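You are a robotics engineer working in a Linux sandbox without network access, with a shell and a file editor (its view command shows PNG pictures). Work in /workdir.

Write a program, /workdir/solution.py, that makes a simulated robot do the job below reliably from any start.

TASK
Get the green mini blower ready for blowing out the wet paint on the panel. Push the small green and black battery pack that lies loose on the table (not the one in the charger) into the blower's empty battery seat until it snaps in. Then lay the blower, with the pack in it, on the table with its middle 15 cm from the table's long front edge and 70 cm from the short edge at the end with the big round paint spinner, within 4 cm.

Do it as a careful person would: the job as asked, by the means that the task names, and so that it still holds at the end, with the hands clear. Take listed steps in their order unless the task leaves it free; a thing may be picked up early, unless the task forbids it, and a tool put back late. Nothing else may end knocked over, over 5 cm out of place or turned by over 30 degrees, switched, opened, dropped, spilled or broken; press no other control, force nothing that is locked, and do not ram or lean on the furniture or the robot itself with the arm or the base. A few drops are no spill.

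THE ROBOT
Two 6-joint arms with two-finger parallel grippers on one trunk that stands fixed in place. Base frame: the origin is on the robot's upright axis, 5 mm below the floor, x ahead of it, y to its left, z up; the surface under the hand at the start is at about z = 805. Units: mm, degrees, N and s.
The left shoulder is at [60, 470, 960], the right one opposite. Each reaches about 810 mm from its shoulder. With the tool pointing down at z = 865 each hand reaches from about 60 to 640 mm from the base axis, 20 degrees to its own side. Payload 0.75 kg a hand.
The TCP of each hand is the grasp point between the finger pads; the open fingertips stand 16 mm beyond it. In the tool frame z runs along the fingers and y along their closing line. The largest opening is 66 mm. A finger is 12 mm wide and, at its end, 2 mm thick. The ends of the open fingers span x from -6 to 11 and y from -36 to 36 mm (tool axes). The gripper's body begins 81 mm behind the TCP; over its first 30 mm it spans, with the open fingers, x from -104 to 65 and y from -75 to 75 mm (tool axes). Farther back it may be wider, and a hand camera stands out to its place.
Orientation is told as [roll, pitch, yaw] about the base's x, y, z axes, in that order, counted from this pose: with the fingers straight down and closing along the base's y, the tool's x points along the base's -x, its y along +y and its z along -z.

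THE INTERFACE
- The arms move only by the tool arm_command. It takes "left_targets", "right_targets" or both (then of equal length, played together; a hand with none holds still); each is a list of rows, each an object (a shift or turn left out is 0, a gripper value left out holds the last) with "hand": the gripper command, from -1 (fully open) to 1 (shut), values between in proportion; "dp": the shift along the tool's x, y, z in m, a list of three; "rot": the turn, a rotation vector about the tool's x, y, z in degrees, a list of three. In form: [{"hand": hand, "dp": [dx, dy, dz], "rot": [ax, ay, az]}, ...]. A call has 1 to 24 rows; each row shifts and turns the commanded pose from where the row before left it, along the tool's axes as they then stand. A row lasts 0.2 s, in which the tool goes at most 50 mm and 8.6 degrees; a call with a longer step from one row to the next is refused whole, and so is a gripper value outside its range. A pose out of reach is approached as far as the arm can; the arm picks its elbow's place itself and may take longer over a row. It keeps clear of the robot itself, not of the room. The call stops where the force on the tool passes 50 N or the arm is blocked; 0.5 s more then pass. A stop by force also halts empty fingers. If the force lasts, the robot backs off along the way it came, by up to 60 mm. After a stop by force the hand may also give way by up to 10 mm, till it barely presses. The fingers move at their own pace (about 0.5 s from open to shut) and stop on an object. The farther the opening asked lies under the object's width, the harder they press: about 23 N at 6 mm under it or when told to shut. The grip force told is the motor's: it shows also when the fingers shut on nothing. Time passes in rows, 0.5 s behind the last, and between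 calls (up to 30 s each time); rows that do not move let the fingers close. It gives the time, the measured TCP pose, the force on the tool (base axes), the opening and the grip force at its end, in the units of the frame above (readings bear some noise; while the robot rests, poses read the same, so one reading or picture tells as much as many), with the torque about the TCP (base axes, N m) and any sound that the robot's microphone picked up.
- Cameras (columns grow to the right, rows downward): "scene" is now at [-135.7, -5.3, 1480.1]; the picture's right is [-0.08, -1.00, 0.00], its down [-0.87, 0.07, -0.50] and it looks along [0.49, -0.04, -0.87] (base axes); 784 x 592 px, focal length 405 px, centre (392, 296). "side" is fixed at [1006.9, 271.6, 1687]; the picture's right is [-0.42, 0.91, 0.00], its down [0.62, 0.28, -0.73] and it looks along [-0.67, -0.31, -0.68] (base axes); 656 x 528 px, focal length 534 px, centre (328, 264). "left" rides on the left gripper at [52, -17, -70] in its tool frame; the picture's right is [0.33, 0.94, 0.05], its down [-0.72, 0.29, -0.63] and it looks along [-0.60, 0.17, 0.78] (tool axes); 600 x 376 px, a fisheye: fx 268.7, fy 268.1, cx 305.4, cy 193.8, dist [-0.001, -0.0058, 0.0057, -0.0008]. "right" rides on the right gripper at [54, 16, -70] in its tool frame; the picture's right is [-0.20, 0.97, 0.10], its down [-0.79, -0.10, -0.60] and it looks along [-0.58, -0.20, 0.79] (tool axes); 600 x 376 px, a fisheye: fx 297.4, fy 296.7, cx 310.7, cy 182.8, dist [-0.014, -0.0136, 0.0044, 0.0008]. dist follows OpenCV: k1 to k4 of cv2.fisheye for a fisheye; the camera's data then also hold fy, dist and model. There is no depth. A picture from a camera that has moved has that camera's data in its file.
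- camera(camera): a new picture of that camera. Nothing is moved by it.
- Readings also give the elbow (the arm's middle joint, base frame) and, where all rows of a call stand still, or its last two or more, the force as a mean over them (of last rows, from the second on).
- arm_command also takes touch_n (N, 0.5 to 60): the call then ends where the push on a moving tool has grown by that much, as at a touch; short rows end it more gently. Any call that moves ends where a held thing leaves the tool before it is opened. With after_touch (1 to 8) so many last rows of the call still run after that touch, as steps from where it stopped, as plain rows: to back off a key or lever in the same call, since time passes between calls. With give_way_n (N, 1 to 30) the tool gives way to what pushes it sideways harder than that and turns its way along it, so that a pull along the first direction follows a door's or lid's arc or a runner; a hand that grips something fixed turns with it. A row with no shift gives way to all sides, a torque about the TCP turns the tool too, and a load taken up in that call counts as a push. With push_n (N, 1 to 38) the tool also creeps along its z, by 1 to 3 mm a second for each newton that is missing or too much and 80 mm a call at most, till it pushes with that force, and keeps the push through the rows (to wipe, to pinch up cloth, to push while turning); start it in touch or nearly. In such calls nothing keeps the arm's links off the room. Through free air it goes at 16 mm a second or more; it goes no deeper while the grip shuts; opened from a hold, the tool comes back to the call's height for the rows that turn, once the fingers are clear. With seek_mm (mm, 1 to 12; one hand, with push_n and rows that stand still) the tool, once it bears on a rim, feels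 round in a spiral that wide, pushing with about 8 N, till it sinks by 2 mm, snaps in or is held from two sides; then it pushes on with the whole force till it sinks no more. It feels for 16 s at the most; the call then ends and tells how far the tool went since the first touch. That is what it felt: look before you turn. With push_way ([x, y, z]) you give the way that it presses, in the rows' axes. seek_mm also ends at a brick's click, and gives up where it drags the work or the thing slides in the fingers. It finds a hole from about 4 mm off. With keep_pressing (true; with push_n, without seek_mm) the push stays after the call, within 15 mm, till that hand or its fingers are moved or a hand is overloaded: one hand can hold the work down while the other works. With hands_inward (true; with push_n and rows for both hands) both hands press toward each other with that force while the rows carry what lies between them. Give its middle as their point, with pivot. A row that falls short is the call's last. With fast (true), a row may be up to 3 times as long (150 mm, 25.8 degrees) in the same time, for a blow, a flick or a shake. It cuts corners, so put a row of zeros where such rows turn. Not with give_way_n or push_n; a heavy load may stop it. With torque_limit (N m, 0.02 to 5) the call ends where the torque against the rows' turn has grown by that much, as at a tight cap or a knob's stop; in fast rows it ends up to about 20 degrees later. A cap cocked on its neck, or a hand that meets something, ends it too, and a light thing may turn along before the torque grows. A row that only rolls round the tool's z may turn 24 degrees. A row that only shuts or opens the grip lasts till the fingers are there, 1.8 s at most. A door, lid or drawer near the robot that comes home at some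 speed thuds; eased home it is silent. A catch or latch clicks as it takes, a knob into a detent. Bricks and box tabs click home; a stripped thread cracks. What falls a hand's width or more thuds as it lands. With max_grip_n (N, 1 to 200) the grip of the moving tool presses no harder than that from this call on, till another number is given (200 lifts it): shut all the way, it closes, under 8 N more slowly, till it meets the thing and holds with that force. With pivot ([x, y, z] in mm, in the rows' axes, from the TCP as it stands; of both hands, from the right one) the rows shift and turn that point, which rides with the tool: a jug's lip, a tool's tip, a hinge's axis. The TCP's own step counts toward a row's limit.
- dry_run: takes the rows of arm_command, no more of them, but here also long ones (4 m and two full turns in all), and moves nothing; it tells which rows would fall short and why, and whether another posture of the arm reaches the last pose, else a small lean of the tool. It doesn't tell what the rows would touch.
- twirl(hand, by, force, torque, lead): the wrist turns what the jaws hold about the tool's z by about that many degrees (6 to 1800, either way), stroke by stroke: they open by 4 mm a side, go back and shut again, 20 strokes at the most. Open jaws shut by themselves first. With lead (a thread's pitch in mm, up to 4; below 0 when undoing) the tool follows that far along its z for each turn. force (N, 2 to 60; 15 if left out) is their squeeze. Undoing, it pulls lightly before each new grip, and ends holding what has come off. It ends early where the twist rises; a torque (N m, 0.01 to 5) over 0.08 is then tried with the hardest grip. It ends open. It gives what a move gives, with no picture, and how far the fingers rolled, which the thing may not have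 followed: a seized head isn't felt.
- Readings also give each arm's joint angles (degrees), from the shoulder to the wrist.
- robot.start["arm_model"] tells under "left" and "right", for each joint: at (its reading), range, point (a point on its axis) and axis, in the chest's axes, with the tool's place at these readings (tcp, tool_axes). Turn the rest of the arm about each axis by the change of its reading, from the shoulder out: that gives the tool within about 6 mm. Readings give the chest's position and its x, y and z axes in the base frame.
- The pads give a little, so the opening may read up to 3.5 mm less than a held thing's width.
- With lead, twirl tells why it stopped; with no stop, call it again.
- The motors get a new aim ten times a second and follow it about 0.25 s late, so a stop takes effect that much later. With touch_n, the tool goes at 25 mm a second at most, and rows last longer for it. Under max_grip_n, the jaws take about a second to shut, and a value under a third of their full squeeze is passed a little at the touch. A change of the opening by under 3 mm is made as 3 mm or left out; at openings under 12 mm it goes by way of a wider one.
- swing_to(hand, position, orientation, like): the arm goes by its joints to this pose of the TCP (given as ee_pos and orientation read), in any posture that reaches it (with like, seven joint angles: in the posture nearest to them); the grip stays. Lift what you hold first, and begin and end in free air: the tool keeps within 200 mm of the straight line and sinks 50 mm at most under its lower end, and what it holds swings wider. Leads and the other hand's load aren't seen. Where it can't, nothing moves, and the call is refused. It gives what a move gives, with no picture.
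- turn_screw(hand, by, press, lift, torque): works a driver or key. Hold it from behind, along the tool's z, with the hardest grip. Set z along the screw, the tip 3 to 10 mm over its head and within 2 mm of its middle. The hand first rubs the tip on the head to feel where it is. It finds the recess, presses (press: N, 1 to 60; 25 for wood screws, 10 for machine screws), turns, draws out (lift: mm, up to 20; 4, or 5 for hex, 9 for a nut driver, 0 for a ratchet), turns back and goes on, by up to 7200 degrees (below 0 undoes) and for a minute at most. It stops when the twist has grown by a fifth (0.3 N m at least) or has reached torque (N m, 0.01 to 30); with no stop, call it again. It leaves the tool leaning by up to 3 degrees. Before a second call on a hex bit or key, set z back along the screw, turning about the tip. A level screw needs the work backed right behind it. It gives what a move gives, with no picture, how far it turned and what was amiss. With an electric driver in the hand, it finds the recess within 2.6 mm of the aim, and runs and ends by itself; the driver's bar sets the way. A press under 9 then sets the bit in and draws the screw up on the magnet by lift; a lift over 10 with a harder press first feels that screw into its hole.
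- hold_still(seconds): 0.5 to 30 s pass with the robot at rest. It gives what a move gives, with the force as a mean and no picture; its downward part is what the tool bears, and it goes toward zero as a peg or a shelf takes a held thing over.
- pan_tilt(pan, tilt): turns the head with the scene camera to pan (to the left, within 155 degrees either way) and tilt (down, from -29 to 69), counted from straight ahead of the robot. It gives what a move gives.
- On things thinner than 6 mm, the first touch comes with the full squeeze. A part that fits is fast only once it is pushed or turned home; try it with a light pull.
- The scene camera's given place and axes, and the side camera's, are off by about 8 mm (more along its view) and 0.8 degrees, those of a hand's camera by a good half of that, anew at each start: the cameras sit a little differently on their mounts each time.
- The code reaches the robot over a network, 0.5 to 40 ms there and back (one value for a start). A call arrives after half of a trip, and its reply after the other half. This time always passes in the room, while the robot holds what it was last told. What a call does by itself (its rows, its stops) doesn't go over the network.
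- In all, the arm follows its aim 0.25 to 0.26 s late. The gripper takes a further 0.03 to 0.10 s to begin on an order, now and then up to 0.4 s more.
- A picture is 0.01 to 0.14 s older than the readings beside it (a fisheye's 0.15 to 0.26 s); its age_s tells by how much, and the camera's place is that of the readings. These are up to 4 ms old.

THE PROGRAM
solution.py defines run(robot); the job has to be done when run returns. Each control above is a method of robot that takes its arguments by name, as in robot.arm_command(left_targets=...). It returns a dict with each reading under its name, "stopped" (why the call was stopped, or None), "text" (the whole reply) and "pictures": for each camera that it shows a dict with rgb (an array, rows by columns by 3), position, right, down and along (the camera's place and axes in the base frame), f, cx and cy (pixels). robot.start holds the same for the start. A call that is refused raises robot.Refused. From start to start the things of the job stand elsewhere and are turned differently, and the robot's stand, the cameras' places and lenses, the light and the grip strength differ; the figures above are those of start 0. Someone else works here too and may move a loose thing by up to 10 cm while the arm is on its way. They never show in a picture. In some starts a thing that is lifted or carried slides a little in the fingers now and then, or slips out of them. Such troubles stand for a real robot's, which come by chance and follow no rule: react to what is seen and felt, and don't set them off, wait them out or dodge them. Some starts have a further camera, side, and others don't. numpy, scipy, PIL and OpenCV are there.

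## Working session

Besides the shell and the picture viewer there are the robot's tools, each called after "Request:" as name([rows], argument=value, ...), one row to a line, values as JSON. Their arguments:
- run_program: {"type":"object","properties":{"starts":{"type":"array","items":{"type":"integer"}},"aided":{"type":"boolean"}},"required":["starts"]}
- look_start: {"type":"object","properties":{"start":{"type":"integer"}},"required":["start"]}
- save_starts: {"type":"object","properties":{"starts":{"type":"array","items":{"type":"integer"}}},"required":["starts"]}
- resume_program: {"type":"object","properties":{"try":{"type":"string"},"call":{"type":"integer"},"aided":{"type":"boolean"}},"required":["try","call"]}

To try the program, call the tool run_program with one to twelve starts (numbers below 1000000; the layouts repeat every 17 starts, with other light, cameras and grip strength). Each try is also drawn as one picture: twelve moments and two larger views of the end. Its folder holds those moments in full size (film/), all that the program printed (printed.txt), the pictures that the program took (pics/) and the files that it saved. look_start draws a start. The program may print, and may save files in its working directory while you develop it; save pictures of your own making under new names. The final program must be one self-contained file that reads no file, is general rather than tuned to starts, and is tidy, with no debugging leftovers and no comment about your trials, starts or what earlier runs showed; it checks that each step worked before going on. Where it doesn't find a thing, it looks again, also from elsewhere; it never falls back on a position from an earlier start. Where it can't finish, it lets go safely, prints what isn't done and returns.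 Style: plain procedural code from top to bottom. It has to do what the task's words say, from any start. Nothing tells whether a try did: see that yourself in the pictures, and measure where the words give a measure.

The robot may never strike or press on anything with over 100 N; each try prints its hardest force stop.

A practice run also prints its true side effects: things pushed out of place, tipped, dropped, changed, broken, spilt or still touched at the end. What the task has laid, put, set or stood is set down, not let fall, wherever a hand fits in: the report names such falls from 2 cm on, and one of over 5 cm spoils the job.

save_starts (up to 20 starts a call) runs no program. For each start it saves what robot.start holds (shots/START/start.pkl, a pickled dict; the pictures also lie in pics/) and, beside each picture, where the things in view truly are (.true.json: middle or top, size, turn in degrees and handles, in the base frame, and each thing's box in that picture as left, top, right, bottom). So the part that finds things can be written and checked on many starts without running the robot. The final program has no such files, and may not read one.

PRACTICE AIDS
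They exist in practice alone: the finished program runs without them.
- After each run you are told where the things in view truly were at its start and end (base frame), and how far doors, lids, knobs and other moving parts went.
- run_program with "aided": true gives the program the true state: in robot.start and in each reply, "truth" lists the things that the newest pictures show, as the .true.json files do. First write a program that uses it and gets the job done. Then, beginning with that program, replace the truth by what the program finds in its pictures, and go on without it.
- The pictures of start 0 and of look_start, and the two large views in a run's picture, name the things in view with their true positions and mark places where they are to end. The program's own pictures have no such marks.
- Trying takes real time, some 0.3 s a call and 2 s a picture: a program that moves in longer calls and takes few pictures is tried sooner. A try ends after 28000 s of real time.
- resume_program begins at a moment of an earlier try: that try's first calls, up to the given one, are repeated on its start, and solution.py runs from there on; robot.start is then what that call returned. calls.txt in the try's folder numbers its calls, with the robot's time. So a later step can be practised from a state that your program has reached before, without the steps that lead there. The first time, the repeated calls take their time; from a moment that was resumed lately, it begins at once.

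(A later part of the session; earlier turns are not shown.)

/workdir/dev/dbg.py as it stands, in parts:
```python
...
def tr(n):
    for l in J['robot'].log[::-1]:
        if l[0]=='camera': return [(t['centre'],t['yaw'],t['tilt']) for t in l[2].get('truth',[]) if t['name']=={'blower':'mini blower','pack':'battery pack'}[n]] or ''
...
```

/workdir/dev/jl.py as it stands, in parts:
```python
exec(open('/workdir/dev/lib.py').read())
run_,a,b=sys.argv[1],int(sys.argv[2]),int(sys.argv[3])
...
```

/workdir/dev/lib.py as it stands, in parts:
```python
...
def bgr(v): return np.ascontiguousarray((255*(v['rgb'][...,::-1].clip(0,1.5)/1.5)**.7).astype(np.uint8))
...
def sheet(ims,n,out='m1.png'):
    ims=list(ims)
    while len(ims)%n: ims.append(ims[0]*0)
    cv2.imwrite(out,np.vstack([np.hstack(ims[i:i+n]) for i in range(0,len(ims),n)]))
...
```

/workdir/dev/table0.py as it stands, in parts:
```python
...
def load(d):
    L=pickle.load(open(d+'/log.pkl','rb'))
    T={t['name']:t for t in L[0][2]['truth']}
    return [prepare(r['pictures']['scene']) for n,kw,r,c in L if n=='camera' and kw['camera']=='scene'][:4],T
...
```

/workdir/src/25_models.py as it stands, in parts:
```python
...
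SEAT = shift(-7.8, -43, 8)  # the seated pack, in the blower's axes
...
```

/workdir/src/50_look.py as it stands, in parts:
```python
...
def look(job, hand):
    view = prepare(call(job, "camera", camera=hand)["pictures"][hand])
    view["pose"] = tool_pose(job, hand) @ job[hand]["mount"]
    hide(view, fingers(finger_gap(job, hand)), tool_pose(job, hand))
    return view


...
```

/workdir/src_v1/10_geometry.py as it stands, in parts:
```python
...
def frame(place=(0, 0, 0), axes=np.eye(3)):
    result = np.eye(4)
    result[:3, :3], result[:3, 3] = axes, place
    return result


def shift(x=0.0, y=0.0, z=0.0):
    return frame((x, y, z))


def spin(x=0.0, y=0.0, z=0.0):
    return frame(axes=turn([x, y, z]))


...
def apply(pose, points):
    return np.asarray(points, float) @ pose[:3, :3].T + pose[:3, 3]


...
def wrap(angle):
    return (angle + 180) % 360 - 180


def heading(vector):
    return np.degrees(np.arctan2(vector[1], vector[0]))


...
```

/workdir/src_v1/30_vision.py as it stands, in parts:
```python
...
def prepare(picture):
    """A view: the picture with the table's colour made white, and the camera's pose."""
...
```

```bash
cd /workdir && cat > tr.sh <<'E'
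#!/bin/sh
# usage: tr.sh run from to [pattern]
awk -v a=$2 -v b=$3 '$1>=a && $1<=b' runs/$1/trace.txt | grep -E "${4:-.}" | sed -E 's/  */ /g; s/\[ /[/g; s/ \]/]/g; s/\[-?0\. -?0\. /[/g; s/\.0([],)])/\1/g; s/\| .*//; s/, / /g; s/\[\(\[/T(/; s/\)\]/)/' | cut -c1-170
E
chmod +x tr.sh; ./tr.sh 012_start14 0 110 'search|TAKE|SETB|hold|seat|plus'; echo; ./tr.sh 012_start25 0 330 'search|TAKE|SETB|hold|seat |plus|sink|HEARD'
```

```text
19 search blower head 0.86 [418.7 42.1 805.] [-70.1] T(438 14 822] -70 0) 
21 search blower hand 0.90 [427.4 39.8 788.9] [-1.9 -0.2 -67.6] T(438 14 822] -70 0) 
21 seat 0.25 0.75 0.96 0.03 0.62 0.94 0.00 0.60 0.95 0.04 0.57 0.96 None
25 search pack head 0.91 [426.7 -284.3 789.7] [-51.3] 
27 search blower hand 0.90 [411.9 36.9 772.2] [-1.4 -3.6 -65.7] T(438 14 822] -70 0) 
27 search pack hand 0.80 [426. -282.9 789.1] [0.1 -0.3 -52.9] T(426 -283 812] -57 0) 
27 plus True [425.2 -282.8 789.2] [-52.9]
27 TAKE blower right width 49 lean -20 roll -0 cost 6.4 [406.2 44.9 790.5] [-65.7] -> [412.9 -167.1 789.7] [24.5]
32 !! SETBACK take the blower has been moved
40 search blower head 0.89 [432. 44.1 789.7] [-69.7] T(438 14 822] -70 0) 
42 search blower hand 0.91 [430. 44.2 790.7] [-0.3 -0.1 -67.6] T(438 14 822] -70 0) 
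42 seat 0.02 0.66 0.95 0.05 0.61 0.94 0.04 0.58 0.95 0.00 0.54 0.96 None
46 search pack head 0.91 [425.6 -283.8 790.8] [-51.] 
48 search blower hand 0.90 [403.5 45.6 782.8] [-1.4 0.2 -65.4] T(438 14 822] -70 0) 
48 search pack hand 0.80 [426.1 -282.7 789.6] [-0.1 -0.6 -52.8] T(426 -283 812] -57 0) 
48 plus True [424.8 -281.7 789.8] [-52.8]
48 TAKE blower right width 49 lean -20 roll -0 cost 6.4 [405.9 48.3 788.7] [-65.4] -> [412.9 -167.1 790.8] [24.5]
67 hold 0.78 slid [-0.2 0.4 0.5] [0.1 -0.2 0.4] T(438 14 832] -70 1)
69 hold 0.18 0.78 slid [0.2 0.1 7.6] [8. -3.7 -0.9] T(457 -46 826] -40 8)
71 hold 0.75 slid [0.1 0.2 8.1] [10.6 -2.7 -0.6] T(473 -102 847] -11 2)
73 hold 0.74 slid [0.1 0.2 8.] [10.5 -2.6 -0.5] T(473 -154 847] 19 1)
85 sink True tips-seat [1.3 -1.2 -7.3] z 825.2 F [-0.4 -1.8 10.9] short 15.1
97 search blower head 0.89 [443.2 -159.2 790.8] [19.4] T(474 -153 822] 20 0) 
99 search blower hand 0.89 [440.4 -160.4 789.] [-0.9 1. 23.7] T(474 -153 822] 20 0) 
99 seat 0.14 0.75 0.93 0.16 0.75 0.93 0.13 0.75 0.94 0.26 0.74 0.94 None
103 search pack head 0.91 [426.7 -284.4 789.6] [-51.3] 
105 search blower hand 0.77 [432.4 -153.2 786.4] [-0.5 -0.2 24.5] T(474 -153 822] 20 0) 
105 search pack hand 0.96 [422.2 -279.5 789.6] [-0.1 0.5 127.4] T(426 -283 812] -57 0) 
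105 plus True [422.6 -278.5 789.9] [-52.6]
107 search blower hand 0.87 [439.3 -154.4 788.9] [0.7 -0. 24.3] T(474 -153 822] 20 0) 
107 seat 0.03 0.65 0.93 0.00 0.64 0.93 0.03 0.60 0.92 0.00 0.56 0.93 None
107 TAKE pack right width 40 lean 0 roll -0 cost 3.3 [422.6 -278.5 789.9] [-52.6] -> [458.8 -230.8 787.5] [24.5]

19 search blower head 0.85 [399. 22.9 805.] [22.2] T(438 31 825] 22 0) 
21 search blower hand 0.91 [403.4 25.5 797.5] [2. 2.1 22.1] T(438 31 825] 22 0) 
21 seat 0.08 0.66 0.94 0.06 0.62 0.94 0.07 0.59 0.94 0.04 0.56 0.95 None
25 search pack head 0.90 [367.4 -253.5 795.9] [84.3] 
27 search blower hand 0.91 [411.4 26.7 796.] [0.3 -0.3 22.1] T(438 31 825] 22 0) 
27 search pack hand 0.96 [369.2 -253.7 795.8] [-0. -0.4 80.5] T(369 -253 815] -99 0) 
27 plus True [368.5 -254.2 795.7] [-99.5]
27 TAKE blower right width 35 lean -20 roll -0 cost 3.9 [410.8 25.8 794.1] [22.1] -> [352.6 -140. 795.9] [17.9]
39 hold 0.88 slid [-0.9 -0.7 0.6] [-0.5 0.1 0.1] T(436 32 831] 22 1)
41 hold 0.89 slid [-0.9 -0.7 0.6] [-0.6 0.1 0.1] T(417 -31 842] 21 0)
43 hold 0.89 slid [-0.9 -0.6 0.6] [-0.6 0.2 0.1] T(395 -93 844] 20 1)
45 hold 0.88 slid [-0.9 -0.7 0.6] [-0.6 0.2 0.1] T(381 -136 844] 19 0)
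55 sink True tips-seat [8.2 42.5 28.] z 867.2 F [-0.3 -1.5 6.1] short 21.9
66 search blower head 0.87 [350.4 -142.1 795.9] [20.2] T(382 -135 825] 19 0) 
68 search blower hand 0.89 [351.6 -142. 794.8] [-0.1 0. 19.] T(382 -135 825] 19 0) 
68 seat 0.00 0.71 0.95 0.27 0.74 0.94 0.26 0.74 0.94 0.25 0.75 0.94 None
72 search pack head 0.89 [369. -254. 794.8] [74.2] 
74 search blower hand 0.90 [356.2 -139.8 796.4] [0.4 -0.6 18.8] T(382 -135 825] 19 0) 
74 search pack hand 0.82 [370.4 -254. 796.7] [0.5 -0.3 80.1] T(369 -253 815] -99 0) 
74 plus True [370.5 -255.2 796.4] [-99.9]
76 search blower hand 0.90 [350.6 -144. 794.3] [-0.8 0.7 19.] T(382 -135 825] 19 0) 
76 seat 0.27 0.75 0.94 0.28 0.75 0.94 0.26 0.74 0.94 0.29 0.74 0.94 None
76 TAKE pack right width 40 lean 0 roll 0 cost 1.2 [370.5 -255.2 796.4] [-99.9] -> [374.3 -222.2 795.] [18.8]
88 hold 0.99 slid [-0.3 -0.1 -0.3] [0.2 0.4 -0.4] T(371 -251 833] -99 0)
90 hold 1.00 slid [-0.7] [0.1 -0.6 -0.3] T(370 -239 830] -52 1)
92 hold 0.99 slid [-0.1 0.1 -0.9] [0. -0.2 -0.2] T(372 -227 830] -16 1)
94 hold 0.88 slid [0. -0.2 -0.2] [0.1 -0.1 -0.1] T(372 -219 828] 20 1)
96 hold 0.99 slid [-0. -0.1 -0.4] [0.1 -0.3 -0.1] T(371 -222 855] 20 1)
98 !! SETBACK check_hold the pack has shifted in the fingers
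117 sink True tips-seat [0.2 -41.4 10.8] z 829.7 F [-2.4 -2.9 10.3] short 30.9
127 search blower head 0.87 [308.8 -68.8 794.8] [24.2] T(339 -60 825] 24 0) 
129 search blower hand 0.91 [309. -72.4 794.2] [-0.7 1.2 23.5] T(339 -60 825] 24 0) 
129 seat 0.03 0.66 0.95 0.06 0.61 0.95 0.00 0.59 0.95 0.05 0.55 0.96 None
133 search pack head 0.88 [372.1 -221.9 795.3] [-160.5] 
135 search blower hand 0.90 [311.4 -66.1 794.3] [0.6 -0.6 23.3] T(339 -60 825] 24 0) 
135 search pack hand 0.93 [373.5 -223.2 795.8] [-0.7 -0. 19.1] T(373 -222 815] 19 0) 
135 plus True [373.1 -221.4 796.] [19.1]
137 search blower hand 0.91 [309.9 -70. 795.6] [0.1 0.5 23.6] T(339 -60 825] 24 0) 
137 seat 0.05 0.66 0.95 0.06 0.62 0.95 0.00 0.60 0.94 0.01 0.58 0.95 None
137 TAKE pack right width 40 lean -0 roll -0 cost 2.3 [373.1 -221.4 796.] [19.1] -> [336. -147.2 792.8] [23.3]
150 hold 1.00 slid [0.1 0.5 -0.8] [0.3 0.4 -0.3] T(374 -220 832] 21 1)
152 hold 0.99 slid [0.1 0.5 -0.7] [0.3 0.4 -0.3] T(354 -185 829] 22 0)
154 hold 0.99 slid [0.1 0.5 -0.8] [0.3 0.4 -0.3] T(335 -149 827] 24 0)
156 hold 1.00 slid [0.1 0.4 -0.9] [0.4 0.3 -0.2] T(340 -148 857] 25 1)
158 hold 0.96 slid [0.2 0.3 -1.1] [0.6 0.1 -0.1] T(326 -118 856] 24 1)
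158 pack-seat [2.7 -8.8 33.9] [-0.2 -1.2 0.1]
160 hold 0.95 slid [0.1 0.3 -1.2] [0.7 0.4 -0.3] T(322 -112 851] 24 0)
160 pack-seat [1.6 -0.8 28.8] [0.5 -0.4 0.2]
162 hold 0.92 slid [-0.1 0.3 -1.2] [0.7 0.2 -0.2] T(321 -112 850] 24 1)
162 pack-seat [0.1 -0.9 28.3] [0.2 0.1 0.]
165 sink False tips-seat [-0.7 -0.3 37.7] z 857.9 F [0.9 1 4.9] short -1.3
170 sink False tips-seat [0.8 1.7 28.1] z 848.3 F [3.2 1.9 8.6] short 1.9
185 sink True tips-seat [1. 0.7 51.7] z 871.7 F [-0.4 1.6 12] short 9.9
186 bear 6 tips-seat [0.3 -0.6 51.1] z 871.1 F [-3.5 -6.1 6.9]
187 bear 10 tips-seat [0.4 -1.6 50.6] z 870.6 F [0.3 -1.5 11.2]
188 bear 14 tips-seat [-0.3 -2.6 47.5] z 867.6 F [-2.1 -2.5 11.6]
189 HEARD snap
189 bear 18 tips-seat [-0.8 -2.4 42.8] z 862.9 F [4.4 5.2 15.5]
193 seat 0.90 0.88 0.54 0.90 0.88 0.53 0.01 0.61 0.53 0.11 0.59 0.52 [0.2 0.6 1.6] [1. 0. 0.]
200 search blower head 0.82 [306.3 -64.5 795.6] [24.4] T(338 -56 825] 24 0) 
200 TAKE blower left width 18 lean 0 roll 20 cost 4.4 [306.3 -64.5 795.6] [24.4] -> [399.8 117.9 795.6] [87.6]
213 hold 0.62 slid [-0.2 -0.4 0.3] [-2.2 0.5 -0.2] T(338 -56 835] 23 0)
215 hold 0.62 slid [-0.3 -0.6 0.4] [-3.4 0.5 -0.2] T(364 14 842] 44 2)
217 hold 0.62 slid [0.1 -1. 0.3] [-4.8 0.6 -0.2] T(386 82 842] 65 3)
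219 !! SETBACK check_hold the blower has shifted in the fingers
228 sink True tips-seat [58.8 56.4 19.] z 834.6 F [1.6 -3 9.2] short 52.9
239 search blower head 0.79 [399.6 111.8 795.6] [85.4] T(408 142 825] 84 0) 
242 search blower hand 0.86 [404.3 112.8 791.5] [-0.1 -1.7 87.4] T(408 142 825] 84 0) 
242 seat 0.98 0.73 0.70 0.96 0.73 0.70 0.93 0.73 0.70 0.75 0.71 0.70 None
247 search pack head 0.11 [500.7 72.8 801.7] [45.8 -97.3 -97.3] 
250 search pack head 0.20 [464.5 109.4 792.4] [-144.3] 
253 search pack head 0.12 [498.3 102.4 813.3] [123.6 7.9 -123.6] 
256 search blower hand 0.87 [402.1 106.4 794.4] [-1.3 0.7 87.1] T(408 142 825] 84 0) 
256 search pack hand 0.00 None T(444 100 823] 85 0) 
261 search blower hand 0.79 [409.1 109.9 799.3] [-0.3 -1.2 83.4] T(408 142 825] 84 0) 
261 search pack hand 0.49 [455.3 105.2 792.9] [-0.3 -0.2 -96.9] T(444 100 823] 85 0) 
265 search blower hand 0.84 [402.1 114.7 790.6] [1.4 -0.2 86.6] T(408 142 825] 84 0) 
265 search pack hand 0.63 [448.9 97.7 795.4] [-0.4 0.2 86.1] T(444 100 823] 85 0) 
265 plus False [448.7 98.7 794.9] [86.1]
267 search blower hand 0.83 [403.7 115.3 792.5] [-0.5 -0.8 86.7] T(408 142 825] 84 0) 
267 search pack hand 0.77 [450.1 104.1 794.1] [-0.6 0.6 85.1] T(444 100 823] 85 0) 
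267 plus True [450.2 106.1 794.] [85.1]
267 TAKE blower left width 35 lean -0 roll 0 cost 2.0 [401.6 114.9 791.5] [86.7] -> [367.6 89.7 792.4] [117.6]
287 hold 0.79 slid [0.5 0.4 0.6] [0.1 0.1 -0.5] T(407 142 835] 85 0)
289 hold 0.79 slid [0.5 0.4 0.6] [0.1 0.2 -0.5] T(358 116 839] 115 0)
297 sink True tips-seat [6.1 42.7 32.] z 863.3 F [8.1 -10 14.1] short 25.0
308 search blower head 0.82 [369.4 85.5 792.4] [113.9] T(361 115 825] 114 0) 
310 search blower hand 0.86 [366.7 84.8 791.3] [1.5 0.2 115.7] T(361 115 825] 114 0) 
310 seat 0.98 0.81 0.70 0.98 0.81 0.70 0.13 0.64 0.82 0.16 0.59 0.84 [-0.1 -0.9 0.5] [0.5 0.1 -0.]
328 sink False tips-seat [-0.8 0.4 42.5] z 859.5 F [3.5 -4.7 7.5] short 0.7
329 bear 6 tips-seat [-0.8 -0.5 42.4] z 859.4 F [12.6 -13.6 15.1]
330 bear 10 tips-seat [-0.4 -0.5 42.4] z 859.4 F [-0.9 1 12.4]
```

```bash
cd /workdir && ./tr.sh 012_start14 108 200 'search|TAKE|SETB|hold|pack-seat|plus|sink|HEARD|bear'; ./tr.sh 012_start14 200 270 'search|TAKE|SETB| seat|plus' | head -24
```

```text
119 hold 0.99 slid [-0.3 0.4 -0.3] [-0.6 0.1 -0.2] T(426 -284 829] -58 0)
121 hold 0.96 slid [0.1 0.3 -0.1] [-0.5 0.7 0.2] T(446 -256 826] -14 1)
123 hold 0.96 slid [0.8] [-0. 0.4 0.2] T(460 -235 826] 19 1)
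125 hold 0.98 slid [0.2 0.3 0.] [-0.1 1.6 0.6] T(465 -237 851] 20 1)
127 hold 0.90 slid [0. -0.1 1.1] [0.7 0.4 0.2] T(452 -208 850] 20 2)
127 pack-seat [-1.3 -5.8 31.] [-1. 1.3 0.2]
129 hold 0.91 slid [0.2 0.1 0.7] [0.8 1.4 0.7] T(451 -204 848] 20 1)
129 pack-seat [-0.2 -1.6 28.4] [0.7 -0.8 -0.2]
131 hold 0.95 slid [0.2 0.2 0.5] [0.7 1.4 0.7] T(452 -202 848] 20 1)
131 pack-seat [0.6 -0.1 28.2] [0. -0.1 0.3]
134 sink False tips-seat [0.1 0.2 41.1] z 854.7 F [-3.4 -2.7 3.7] short 0.4
140 sink False tips-seat [1.3 1.7 31.2] z 844.8 F [-8.7 -7.3 4.5] short 5.0
156 sink True tips-seat [1.7 0.1 51.2] z 865.4 F [3.1 1.3 8.5] short 9.4
157 bear 6 tips-seat [-0.4 -0.6 49.5] z 863.7 F [-2.2 -2.9 5.8]
158 bear 10 tips-seat [-0.4 -0.5 48.4] z 862.6 F [5.1 2.6 11.2]
159 bear 14 tips-seat [-0.6 -0.5 46.8] z 861.0 F [5.3 2.2 11.8]
160 HEARD snap
160 bear 18 tips-seat [-1.1 1.8 45.] z 859.2 F [2.6 1.9 15.4]
171 search blower head 0.79 [445.2 -158.8 788.1] [19.8] T(474 -151 822] 19 0) 
171 TAKE blower right width 35 lean 40 roll 0 cost 4.7 [445.2 -158.8 788.1] [19.8] -> [373.9 112.1 788.1] [44.5]
184 hold 0.89 slid [0.6 0. 1.5] [0.2 -0.1 0.2] T(473 -153 837] 15 0)
186 hold 0.90 slid [0.6 0.2 1.4] [0.1 -0.1 0.1] T(454 -84 831] 21 1)
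188 hold 0.90 slid [0.6 0.1 1.4] [0.2 -0.2 0.1] T(437 -13 832] 27 1)
190 hold 0.89 slid [0.6 0.1 1.4] [0.3 -0.1 0.1] T(417 58 833] 34 2)
192 hold 0.90 slid [0.6 0.1 1.4] [0.3 -0.1 0.1] T(397 130 832] 41 2)
199 sink True tips-seat [11.9 41.4 38.3] z 856.2 F [5.3 8.9 9.3] short 25.6
211 search blower head 0.79 [380.4 110.5 788.1] [38.8] T(405 126 822] 39 0) 
214 search blower hand 0.82 [372.5 118.9 790.4] [1. -1.7 42.8] T(405 126 822] 39 0) 
214 seat 0.20 0.69 0.80 0.30 0.71 0.80 0.07 0.56 0.80 0.04 0.36 0.88 None
219 search pack head 0.36 [421.7 69.2 788.1] [-158.8] 
222 search blower hand 0.76 [368.7 112.1 785.5] [0.1 0.3 42.7] T(405 126 822] 39 0) 
222 search pack hand 0.00 None T(401 69 821] 39 11) 
226 search blower hand 0.78 [378.8 106.4 791.1] [-0.5 -0.1 40.7] T(405 126 822] 39 0) 
226 search pack hand 0.83 [402.4 58.2 793.1] [-0.2 0.5 39.7] T(401 69 821] 39 11) 
226 plus True [403.3 59.1 792.6] [39.7]
226 TAKE blower left width 35 lean -0 roll 0 cost 21.3 [378.2 107.5 791.3] [40.7] -> [333.4 65.4 788.1] [44.5]
255 search blower head 0.78 [335.8 66.3 788.1] [43.5] T(360 84 822] 43 0) 
257 search blower hand 0.87 [324.4 67.2 783.3] [-0.2 -0.1 46.6] T(360 84 822] 43 0) 
257 seat 0.00 0.71 0.94 0.02 0.69 0.92 0.14 0.69 0.94 0.12 0.69 0.93 None
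261 search pack head 0.34 [380.5 21.8 783.7] [14.5] 
263 search blower hand 0.76 [322.7 67.6 786.2] [0.1 0.1 47.3] T(360 84 822] 43 0) 
263 search pack hand 0.00 None T(360 27 821] 43 11) 
266 search blower hand 0.78 [331.5 63.3 792.8] [0.3 0.8 44.6] T(360 84 822] 43 0) 
266 search pack hand 0.74 [357.1 7.5 786.1] [-0.4 -0.2 -136.3] T(360 27 821] 43 11) 
266 plus True [357.7 8.2 785.7] [43.7]
266 !! SETBACK next_step no safe way is found to move the blower or the pack
270 search blower head 0.80 [338.6 67.5 783.7] [42.9] T(360 84 822] 43 0) 
```

```bash
cd /workdir && ./tr.sh 012_start10 0 400 'TAKE|SETB|hold|sink|HEARD|search pack hand| seat.*\]'
```

```text
27 search pack hand 0.96 [536.1 -183.6 800.6] [0.5 -0.2 -44.6] T(533 -180 820] -40 0) 
27 TAKE blower right width 35 lean -40 roll -0 cost 16.1 [569.7 -29.1 800.9] [22.6] -> [479.5 -71.6 799.4] [13.4]
38 !! SETBACK next_step stopped in row 5 (right hand): the held thing left the tool; the commanded pose is now the measured one
55 search pack hand 0.96 [536.4 -184.3 800.3] [0.2 -0.3 -44.4] T(533 -180 820] -40 0) 
55 TAKE blower right width 35 lean 40 roll 0 cost 15.4 [569.1 -31.6 799.7] [25.1] -> [479.5 -71.6 799.9] [13.4]
70 hold 0.91 slid [0.7 0.3 1.5] [0.1 -0.2 0.2] T(584 -15 845] 29 0)
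71 !! SETBACK next_step stopped in row 7 (right hand): the held thing left the tool; the commanded pose is now the measured one
88 search pack hand 0.88 [536.9 -183. 801.] [0.4 -0.3 -44.3] T(533 -180 820] -40 0) 
88 TAKE blower right width 35 lean 30 roll 0 cost 14.5 [526.4 -38.2 800.4] [30.9] -> [479.5 -71.6 803.3] [13.4]
103 hold 0.88 slid [0.3 -0.3 1.3] [0.6 0.1 -0.1] T(538 -24 836] 35 1)
105 hold 0.86 slid [0.3 -0.2 1.3] [0.2 0.1 -0.1] T(496 -65 851] 17 0)
116 sink True tips-seat [8.9 44.5 27.8] z 868.5 F [1.8 2.6 8.9] short 21.0
136 search pack hand 0.89 [537.7 -183.6 801.5] [-0.9 0.1 135.3] T(533 -180 820] -40 0) 
138 TAKE pack right width 40 lean -0 roll -0 cost 11.2 [536. -182.8 801.5] [-44.7] -> [492.3 -147.1 797.6] [14.5]
154 hold 1.00 slid [-0.2 -0.3 -0.7] [-0.5 -0.6 -0.5] T(535 -181 835] -40 0)
156 hold 0.99 slid [-0.2 -0.1 -1.2] [-0.7 0.4 -0.2] T(506 -159 832] -5 1)
158 hold 0.82 slid [-0.1 -0.5 -0.4] [-0.5 0.7 0.1] T(489 -143 831] 19 0)
160 hold 0.98 slid [-0.1 -0.6 -0.3] [-0.4 0.8 0.2] T(485 -152 861] 18 0)
162 hold 0.86 slid [-0. -0.7 0.1] [0.2 1. 0.4] T(478 -119 863] 18 0)
164 hold 0.98 slid [0.1 -0.4 -0.3] [0.3 0.7 0.2] T(474 -111 857] 18 1)
168 sink False tips-seat [0.9 -0.4 39.7] z 864.3 F [3 1.9 5.7] short -0.2
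174 sink False tips-seat [2.4 1. 29.9] z 854.5 F [4.9 2.8 7.8] short 3.7
190 sink True tips-seat [1.2 2.2 50.6] z 875.2 F [2.5 4.6 11.3] short 8.8
195 HEARD snap
199 seat 0.94 0.96 0.68 0.94 0.96 0.68 0.96 0.96 0.68 0.07 0.73 0.91 [-0.1 -0.2 1.6] [0.9 -0.2 -0.6]
206 TAKE blower left width 18 lean -0 roll 38 cost 9.5 [466.7 -67.2 799.7] [18.8] -> [578.6 174.2 799.7] [83.1]
227 !! SETBACK check_hold the blower has shifted in the fingers
234 sink True tips-seat [61.8 54.3 27.3] z 844.3 F [-9.6 9.5 8.2] short 59.1
246 TAKE blower left width 18 lean -0 roll 38 cost 9.8 [472.4 -64.2 799.7] [18.3] -> [578.6 174.2 799.7] [83.1]
259 !! SETBACK check_hold the blower has shifted in the fingers
262 sink True tips-seat [64. 52.9 34.2] z 850.7 F [1.5 0.5 -2.9] short 67.2
274 TAKE blower left width 18 lean 0 roll 38 cost 10.3 [480.2 -64.8 799.7] [19.1] -> [578.6 174.2 799.7] [83.1]
287 !! SETBACK check_hold the blower has shifted in the fingers
291 sink True tips-seat [62.9 52.2 35.4] z 851.7 F [17.6 -15.1 -3] short 66.8
303 TAKE blower right width 49 lean -20 roll 0 cost 13.3 [485.2 -65.1 799.7] [18.4] -> [489.7 -10.9 799.7] [-66.9]
316 hold 0.83 slid [-0.2 -0.5 -1.] [-0.4 0. -0.2] T(515 -57 844] 23 0)
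318 hold 0.85 slid [-0.2 0.2 -0.9] [4. 0.1 0.] T(513 -49 837] -26 5)
320 hold 0.87 slid [-0.2 0.1 -0.8] [3.8 0.1 -0.1] T(503 -34 847] -63 1)
329 sink True tips-seat [-0.4 1.6 -8.8] z 831.5 F [2.7 3.3 6.7] short 22.7
341 TAKE blower left width 35 lean 30 roll -0 cost 3.8 [495.3 -3.9 799.7] [-62.7] -> [564.3 225.6 799.7] [-36.9]
356 hold 0.88 slid [1.4 0.9 1.5] [-0.1 0.2 -0.2] T(504 -32 834] -63 1)
358 hold 0.82 slid [1.2 0.6 1.7] [-2. 3.4 -2.4] T(541 58 845] -51 4)
360 hold 0.84 slid [1.2 0.6 1.8] [-1.9 3.5 -2.5] T(561 131 843] -45 0)
362 hold 0.84 slid [1.2 0.6 1.8] [-2. 3.6 -2.5] T(584 199 843] -37 1)
370 sink True tips-seat [10.2 44.9 36.1] z 871.3 F [4 -3 11.5] short 25.4
384 seat 0.99 0.94 0.67 0.99 0.94 0.67 0.67 0.94 0.67 0.16 0.75 0.76 [-0.3 -0.2 0.8] [0.4 -0.2 -0.6]
```

```bash
cd /workdir && ./tr.sh 012_start14 140 170 | tail -12; cat > dev/pt.py <<'E'
exec(open('/workdir/dev/lib.py').read())
run_,a,b=sys.argv[1],int(sys.argv[2]),int(sys.argv[3])
L=pickle.load(open(f'/workdir/runs/{run_}/log.pkl','rb'));last=None;B=None
for i,(n,k,r) in enumerate(L):
    T={t['name']:t for t in r.get('truth',[])}
    if n!='camera': continue
    if 'mini blower' in T: t=T['mini blower'];B=frame(t['centre'])@spin(z=t['yaw'])@shift(-30.5,4,-30.5)
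    if a<=i<=b and 'battery pack' in T:
        p=T['battery pack'];s=f"{apply(inv(B@SEAT),p['centre']).round(0)-[0,0,21]} yaw {wrap(p['yaw']-heading(B[:3,0])):.0f} tilt {p['tilt']}"
        if s!=last: print(i,s)
        last=s
E
python3 dev/pt.py 012_start14 125 270
cat > dev/pics.py <<'E'
exec(open('/workdir/dev/lib.py').read())
ims=[];L=None
for a in sys.argv[1:]:
    if '_' in a: L=pickle.load(open(f'/workdir/runs/{a}/log.pkl','rb'));continue
    i=int(a)
    while L[i][0]!='camera': i-=1
    v=prepare(list(L[i][2]['pictures'].values())[0]);im=cv2.resize(bgr(v),(600,376));cv2.putText(im,str(i),(3,15),0,.5,(0,255,255));ims.append(im)
sheet(ims,3 if len(ims)!=4 and len(ims)>2 else 2,'/workdir/m1.png')
E
python3 dev/pics.py 012_start14 145 164 174 192 214 226
```

```text
145 track right blower 0.91 [443.1 -154.9 790.] [23.9] skew [2.4 2.5] T(475 -151 822] 19 0)
147 track right blower 0.87 [443.2 -154.8 790.1] [23.8] skew [2.5 2.4] T(475 -151 822] 19 0)
147 homed [0.4 0.5 -0.4] [-0. 0.2 0.2]
156 sink True tips-seat [1.7 0.1 51.2] z 865.4 F [3.1 1.3 8.5] short 9.4
157 bear 6 tips-seat [-0.4 -0.6 49.5] z 863.7 F [-2.2 -2.9 5.8]
158 bear 10 tips-seat [-0.4 -0.5 48.4] z 862.6 F [5.1 2.6 11.2]
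159 bear 14 tips-seat [-0.6 -0.5 46.8] z 861.0 F [5.3 2.2 11.8]
160 HEARD snap
160 bear 18 tips-seat [-1.1 1.8 45.] z 859.2 F [2.6 1.9 15.4]
164 track right blower 0.92 [442. -155.4 790.] [24.] skew [2.6 2.6] T(474 -151 822] 19 0)
164 seat 0.16 0.71 0.94 0.14 0.71 0.95 0.02 0.70 0.94 0.04 0.68 0.95 None
167 == step; snapped True
125 [  1. -37.  31.] yaw 0 tilt 1
127 [-1. -5. 29.] yaw 0 tilt 2
129 [-1. -1. 27.] yaw 0 tilt 1
131 [ 1.  0. 27.] yaw 0 tilt 1
145 [ 1. -3.  9.] yaw 0 tilt 15
164 [-1. -4.  1.] yaw 1 tilt 11
184 [-0. -4.  1.] yaw 1 tilt 12
186 [-0. -3.  3.] yaw 0 tilt 11
188 [-0. -3.  3.] yaw 1 tilt 11
190 [-0. -2.  3.] yaw 0 tilt 11
192 [-1. -3.  3.] yaw 0 tilt 12
214 [-1. -3.  1.] yaw 0 tilt 11
238 [ 0. -3.  1.] yaw 1 tilt 12
240 [ 0. -2.  1.] yaw 0 tilt 11
257 [-1. -3.  1.] yaw 0 tilt 11
```

View /workdir/m1.png

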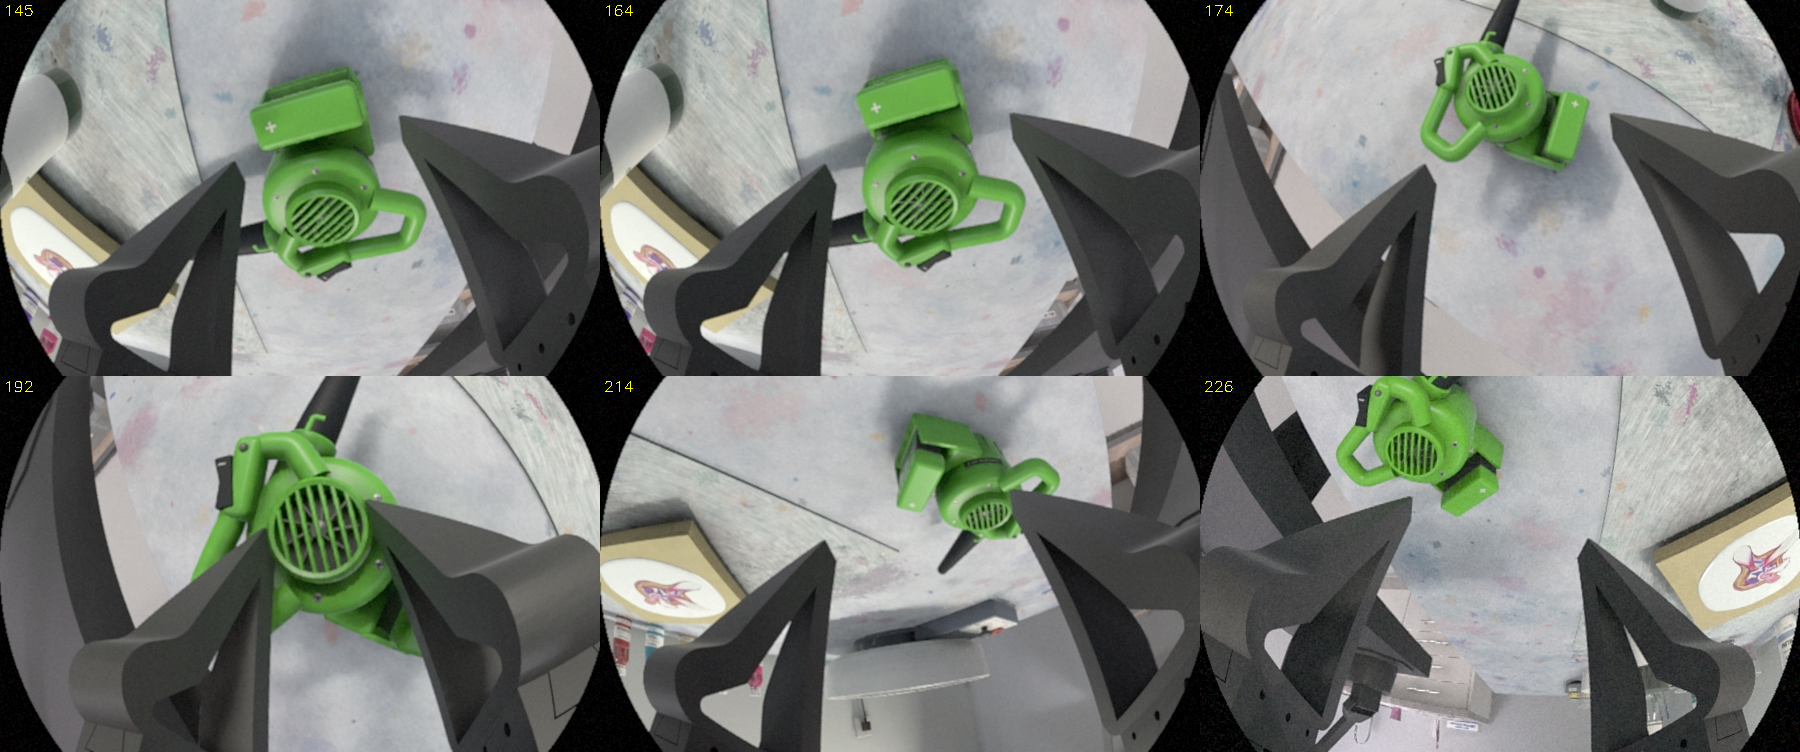

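```bash
cd /workdir && for r in 011_start0 011_start5 012_start10 012_start12 012_start15 012_start20 012_start25; do n=$(grep -m1 pack-seat runs/$r/trace.txt | cut -d' ' -f1); m=$(grep -m1 'HEARD snap' runs/$r/trace.txt | cut -d' ' -f1); echo $r $(python3 dev/pt.py $r $n $((m+6)) | sed 's/  */ /g; s/\.//g; s/yaw /y/; s/tilt /t/' | tr '\n' ';'); done; ./tr.sh 012_start12 95 175 'TAKE|SETB|hold|pack-seat|plus|sink|HEARD|bear| seat'; ./tr.sh 012_start15 0 300 'TAKE|SETB|hold'|cut -c1-120;  ./tr.sh 012_start20 0 300 'TAKE|SETB|search pack|plus'|cut -c1-120
```

```text
011_start0 143 [-1 -9 37] y-1 t1;145 [-0 -1 27] y-1 t1;147 [-0 1 27] y-1 t0;164 [-0 1 9] y-1 t1;182 [-0 1 1] y-1 t1;
011_start5 138 [ 3 -7 35] y1 t1;140 [ 1 -2 27] y1 t2;142 [-2 -1 25] y1 t3;144 [ 0 -2 25] y0 t2;159 [-0 -0 9] y-1 t2;184 [-0 -0 -1] y-1 t0;
012_start10 162 [ 3 -8 35] y0 t0;164 [ 2 0 29] y0 t1;179 [-1 2 11] y-1 t2;199 [-0 0 -1] y-1 t0;
012_start12 72 [ 1 -7 31] y0 t0;74 [-1 2 27] y0 t1;114 [ -2 -39 -7] y0 t0;135 [ -3 -41 7] y0 t0;137 [ 1 -39 7] y-1 t0;139 [ 0 -41 33] y-1 t0;141 [-1 -7 33] y-1 t0;143 [-2 -0 29] y-1 t1;145 [-1 1 29] y-1 t1;161 [ 2 2 17] y0 t5;180 [-1 1 1] y-1 t0;
012_start15 156 [ 2 -7 33] y0 t1;158 [-1 0 25] y0 t1;160 [ 1 0 27] y1 t1;174 [-0 1 13] y-1 t1;196 [-0 2 1] y0 t0;
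012_start20 158 [ 3 -6 37] y0 t1;160 [-1 -0 29] y-1 t0;162 [-1 1 29] y0 t1;176 [ 1 1 11] y1 t2;199 [-0 2 1] y0 t1;
012_start25 158 [ 3 -9 33] y0 t1;160 [ 2 -2 27] y0 t0;162 [ 1 -1 27] y0 t1;175 [-0 2 9] y1 t10;193 [-1 1 -1] y0 t0;
101 sink True tips-seat [-1.6 -40.9 11.5] z 846.5 F [6 7.4 10.3] short 30.3
114 seat 0.06 0.64 0.91 0.07 0.54 0.90 0.06 0.49 0.90 0.10 0.42 0.91 None
120 plus True [374.9 -111.4 810.7] [-79.2]
122 seat 0.08 0.71 0.95 0.06 0.71 0.95 0.22 0.72 0.94 0.32 0.72 0.94 None
122 TAKE pack right width 40 lean 0 roll 0 cost 1.2 [374.9 -111.4 810.7] [-79.2] -> [375.8 -113.8 810.6] [-79.2]
135 hold 0.99 slid [-0. -0.7 1.7] [-0.1 -0.2 0.4] T(373 -108 846] -79 0)
137 hold 0.99 slid [0. -0.7 1.8] [-0.1 -0.2 0.4] T(375 -111 845] -80 0)
139 hold 0.99 slid [0. -0.7 1.8] [-0.1 -0.1 0.3] T(373 -111 871] -80 0)
141 hold 0.97 slid [0. -0.8 1.7] [-0. -0.2 0.4] T(406 -103 871] -80 0)
141 pack-seat [-0.5 -7.6 32.7] [0.1 -0.5 -0.]
143 hold 0.95 slid [-0.1 -0.9 1.6] [0.3] T(413 -101 868] -80 1)
143 pack-seat [-1.1 -0.9 29.3] [0.4 0.1 0.]
145 hold 0.93 slid [-0. -0.9 1.7] [-0.1 0.5 -0.2] T(414 -102 867] -80 1)
145 pack-seat [0.1 0.2 28.7] [0.1 -0.6 0.5]
148 sink False tips-seat [0.2 -0. 44.8] z 880.0 F [3 4 5.4] short 2.9
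156 sink True tips-seat [-1.2 2.1 35.7] z 870.9 F [0 0.1 12.5] short 9.5
170 sink True tips-seat [-2.8 -0.4 57.6] z 892.9 F [5.4 6.3 11.1] short 15.8
171 bear 6 tips-seat [-3.1 -1. 57.2] z 892.5 F [-8 -6.7 6.4]
172 bear 10 tips-seat [-2.6 -2. 51.9] z 887.2 F [-2.4 -3 5.5]
173 bear 14 tips-seat [-2. -1.2 50.8] z 886.1 F [2.1 2.5 13.9]
174 bear 18 tips-seat [-2.9 -1.3 49.7] z 885.0 F [-3.9 -0.9 16.6]
175 bear 22 tips-seat [-3. -1.4 49.4] z 884.7 F [3 5.8 19.4]
27 TAKE blower left width 18 lean -0 roll 20 cost 5.8 [412.6 -21.5 803.9] [88.3] -> [373. -74.9 802.1] [44.2]
33 !! SETBACK take the blower has been moved
48 TAKE blower left width 18 lean -0 roll 20 cost 6.1 [404. 43.6 804.3] [86.2] -> [373. -74.9 804.3] [44.2]
61 hold 0.67 slid [-0.4 -0.3 0.3] [-1.6 0.2 0.6] T(424 64 847] 89 1)
63 !! SETBACK check_hold the blower has shifted in the fingers
91 TAKE blower right width 35 lean 20 roll -0 cost 3.2 [396.7 -31.3 803.5] [69.2] -> [377. -129.7 798.7] [44.2]
104 hold 0.87 slid [-0.8 -1.3 1.5] [0.9 0. -0.1] T(424 -12 844] 67 0)
106 hold 0.88 slid [-0.9 -1.3 1.6] [0.9 0.1 -0.1] T(418 -75 844] 52 1)
108 hold 0.87 slid [-0.9 -1.4 1.4] [1.1 0.2 -0.2] T(413 -119 843] 41 1)
134 TAKE pack right width 40 lean -0 roll -0 cost 1.6 [427.5 -241.3 802.5] [-45.8] -> [436.1 -194.4 800.1] [44.8]
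146 hold 0.98 slid [-0.3 0.6 -1.3] [-0.9 -0.1 -0.3] T(429 -246 841] -50 0)
148 hold 0.98 slid [-0.3 0.4 -0.8] [-0.8 -0.1 -0.3] T(428 -231 839] -16 1)
150 hold 0.98 slid [-0.3 0.9 -2.] [-1.2 -0.3 -0.5] T(433 -214 837] 18 1)
152 hold 0.86 slid [-0.3 0.2 -0.2] [-0.6 0.4 -0.2] T(436 -201 837] 40 1)
154 hold 1.00 slid [-0.1 0.4 -0.9] [-0.9 1.7 0.4] T(439 -200 865] 40 1)
156 hold 0.92 slid [0.4 0.7 -1.3] [-0.6 1. 0.4] T(417 -176 866] 41 1)
158 hold 0.99 slid [0.2 0.9 -1.6] [-0.5 1.6 0.8] T(410 -172 857] 41 1)
160 hold 0.96 slid [0.3 0.5 -0.7] [-0.3 2.2 0.9] T(411 -171 860] 42 1)
203 TAKE blower right width 35 lean 40 roll 0 cost 5.3 [391. -133.2 802.4] [42.1] -> [369.5 136.9 802.4] [44.2]
215 hold 0.89 slid [0.6 0.1 1.8] [0.2 -0.1 0.4] T(417 -115 849] 39 1)
216 !! SETBACK next_step stopped in row 10 (right hand): the held thing left the tool; the commanded pose is now the mea
224 TAKE blower left width 18 lean -0 roll 20 cost 4.9 [382. -90.4 802.4] [53.5] -> [392.4 124.6 802.4] [94.2]
241 hold 0.70 slid [-0.2 -0.5 -0.7] [-1.8 0.8 1.4] T(400 -69 838] 54 1)
243 hold 0.59 0.64 slid [-4.8 0.9 1.9] [-3.8 8.7 1.4] T(399 8 845] 72 10)
245 hold 0.66 slid [-4.8 0.6 2.] [-5.5 8.8 1.3] T(396 80 852] 86 2)
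247 hold 0.67 slid [-5.2 0.5 2.1] [-6.2 8.7 1.2] T(392 153 854] 100 4)
25 search pack head 0.89 [467. -172.9 792.3] [115.6] 
27 search pack hand 0.95 [465.6 -170.8 791.2] [0.7 -0.3 -66.6] T(466 -174 813] -68 0) 
27 plus True [464.1 -171.9 791.2] [-66.6]
27 TAKE blower left width 18 lean -15 roll 0 cost 9.3 [417. 62.8 788.7] [-169.8] -> [380.2 -72.7 792.3] [66.]
87 search pack head 0.89 [468.6 -172.9 789.9] [115.] 
89 search pack hand 0.97 [467.4 -171.2 791.5] [0.5 -0.1 -65.9] T(466 -174 813] -68 0) 
89 plus True [466.5 -172. 791.5] [-65.9]
89 TAKE blower right width 35 lean -10 roll 0 cost 3.4 [386.8 -99.7 788.8] [74.7] -> [415. -69. 789.9] [26.]
128 search pack head 0.90 [467.5 -173. 791.7] [115.4] 
130 search pack hand 0.96 [466.4 -171.4 791.] [-0.2 -0.4 114.1] T(466 -174 813] -68 0) 
130 plus True [465.5 -171.9 791.1] [-65.9]
132 TAKE pack right width 40 lean -0 roll 0 cost 2.2 [465.5 -171.9 791.1] [-65.9] -> [436.1 -144.6 789.7] [22.9]
206 TAKE blower left width 18 lean -0 roll 38 cost 8.4 [417.1 -63.2 790.8] [20.4] -> [446.8 207.9 790.8] [136.]
254 search pack head 0.00 None 
257 search pack head 0.30 [499.9 241.9 796.6] [56. 87.2 87.8] 
260 search pack hand 0.00 None T(488 235 821] 136 1) 
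262 search pack hand 0.00 None T(488 235 821] 136 1) 
265 search pack hand 0.00 None T(488 235 821] 136 1) 
265 !! SETBACK next_step the loose pack is not to be seen
```

```bash
cd /workdir && ./tr.sh 012_start12 70 85; python3 dev/jl.py 012_start12 73 82 | sed 's/  */ /g'; ./tr.sh 012_start12 176 182; ./tr.sh 012_start15 60 86 | cut -c1-130;  ./tr.sh 012_start20 40 80 'hold|sink'| cut -c1-130; ./tr.sh 012_start20 206 252 'hold|sink|seat'| cut -c1-130; python3 dev/pics.py 012_start10 227 012_start15 63 012_start25 219
```

```text
70 hold 0.97 slid [0. -0.7 0.8] [0.1 -0.1 0.1] T(374 -111 868] -79 0)
72 hold 0.90 slid [0.1 -0.7 0.9] [0.5 -0.3 -0.1] T(407 -105 870] -79 0)
72 track right blower 0.81 [458.4 -104.7 810.5] [-79.3] skew [0.8 -1.7] T(459 -133 840] -79 0)
72 pack-seat [2. -7.8 32.] [-0.2 0.2 0.1]
74 hold 0.98 slid [0.2 -0.6 0.9] [0.6 0.4 0.3] T(415 -102 865] -79 1)
74 track right blower 0.80 [458.5 -105. 810.8] [-79.3] skew [0.8 -1.8] T(459 -133 840] -79 0)
74 pack-seat [0.5 0.8 27.2] [0.1 -0.8 -0.1]
77 sink False tips-seat [-1.9 1. 45.3] z 880.3 F [16.3 16.6 2.4] short 4.2
81 sink True tips-seat [-2.4 2.2 45.1] z 880.2 F [1.8 3.1 16.1] short 19.0
81 !! SETBACK put_pack_in the pack caught on the seat's rim
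73 r 4 [ 418.6 -104.9 881.1] q [45.51 48.32 57.67 0.02 75.46 34.59] aim-q [-0.04 0.32 -0.08 -0.05 -0.07 0.22] F [-16. -16. -2.] 
75 r 2 [ 417.9 -104.7 881. ] q [45.5 48.33 57.67 0.23 75.55 34.53] aim-q [-0.15 -0.31 0.79 0.09 -1.03 -0.03] F [-10. -9. -0.] 
76 r 2 [ 418.3 -103.3 880.3] q [45.46 48.31 57.84 0.53 74.96 34.42] aim-q [-0.19 -1.83 1. 0.03 -0.91 -0.1 ] F [ 8. 10. -1.] 
77 r 1 [ 419.1 -102.7 880.3] q [45.34 48.29 57.87 0.82 74.63 34.32] aim-q [-0.14 -1.95 1.34 -0.01 -1.06 -0.18] F [16. 17. 2.] 
78 r 2 [ 419.1 -102.8 880.3] q [45.34 48.11 58.19 0.79 74.27 34.33] aim-q [-0.09 0.69 0.33 0.07 -0.44 0.03] F [ 6. 7. 13.] 
79 r 1 [ 419.5 -102.5 880.3] q [45.33 48.11 58.19 0.81 74.13 34.3 ] aim-q [-0.09 0.82 0.57 0.04 -0.64 0.01] F [ 7. 7. 15.] 
80 r 1 [ 420. -102.2 880.2] q [45.32 48.07 58.28 0.78 73.86 34.41] aim-q [-0.1 1. 0.71 0.05 -0.69 -0.14] F [ 5. 4. 15.] 
81 r 1 [ 420. -102.2 880.2] q [45.32 48.07 58.28 0.78 73.86 34.41] aim-q [-0.12 1.13 0.94 0.06 -1.02 -0.18] F [ 2. 3. 16.] 
82 r 12 [ 377.7 -111.6 886.2] q [48.2 41.85 68.03 0.61 72.19 37.29] aim-q [-0.01 -1.73 0.56 0.17 -0.56 -0.1 ] F [16. 17. -2.] 
176 HEARD snap
176 bear 26 tips-seat [-1.9 -2.6 41.6] z 876.9 F [4.4 8.6 22.1]
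180 track right blower 0.89 [460.6 -104.8 811.] [-79.] skew [0.1 -1.6] T(459 -133 840] -79 0)
180 seat 0.90 0.96 0.51 0.90 0.96 0.51 0.05 0.75 0.43 0.06 0.56 0.46 [0.1 1.4 1.4] [0.5 -0.1 -0.6]
61 hold 0.67 slid [-0.4 -0.3 0.3] [-1.6 0.2 0.6] T(424 64 847] 89 1)
63 !! SETBACK check_hold the blower has shifted in the fingers
71 sink True tips-seat [61.4 56.5 22.6] z 849.8 F [-0.3 2.7 8.1] short 56.5
71 let_go
78 == step; snapped False
83 search blower head 0.81 [408.9 -37. 804.3] [65.8] T(425 -13 834] 65 0) 
85 search blower hand 0.84 [402. -32. 798.7] [-0. -0.3 67.2] T(425 -13 834] 65 0) 
85 seat 0.24 0.75 0.98 0.15 0.74 0.97 0.06 0.68 0.88 0.04 0.68 0.89 None
85 track right blower 0.88 [401.3 -32.3 798.7] [67.2] skew [2.3 4.3] T(425 -13 834] 65 0)
51 hold 0.74 slid [0.1 -0.5 -2.3] [-2.3 -0. 1.8] T(396 58 833] -171 1)
53 hold 0.76 slid [-0. -0.4 -2.] [-2.4 0.4 1.7] T(391 25 835] 141 2)
55 hold 0.71 slid [0. -0.4 -2.2] [-2.3 0.2 1.8] T(399 -9 838] 104 2)
57 hold 0.75 slid [-0. -0.2 -2.] [-1.6 0.6 1.7] T(406 -55 840] 66 1)
69 sink True tips-seat [62. 61.4 -5.5] z 827.9 F [-11.8 17.6 5.3] short 14.2
219 hold 0.79 slid [-1.1 -0.8 0.1] [-1.5 -0.8 -1.1] T(443 -57 829] 21 1)
222 hold 0.77 slid [-0.2 -1.5 0.5] [-4.8 -0.8 -1.1] T(446 59 841] 63 3)
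224 hold 0.78 slid [-0.6 -1.3 0.5] [-4.4 -0.8 -1.] T(438 168 842] 105 7)
226 hold 0.80 slid [-1.1 -1.3 0.7] [-5.4 -1. -0.8] T(429 234 843] 137 6)
236 sink True tips-seat [58.7 53.5 4.5] z 831.2 F [-1.7 3.3 9.4] short 19.5
249 seat 0.93 0.80 0.74 0.96 0.80 0.75 0.91 0.80 0.75 0.94 0.80 0.75 None
```

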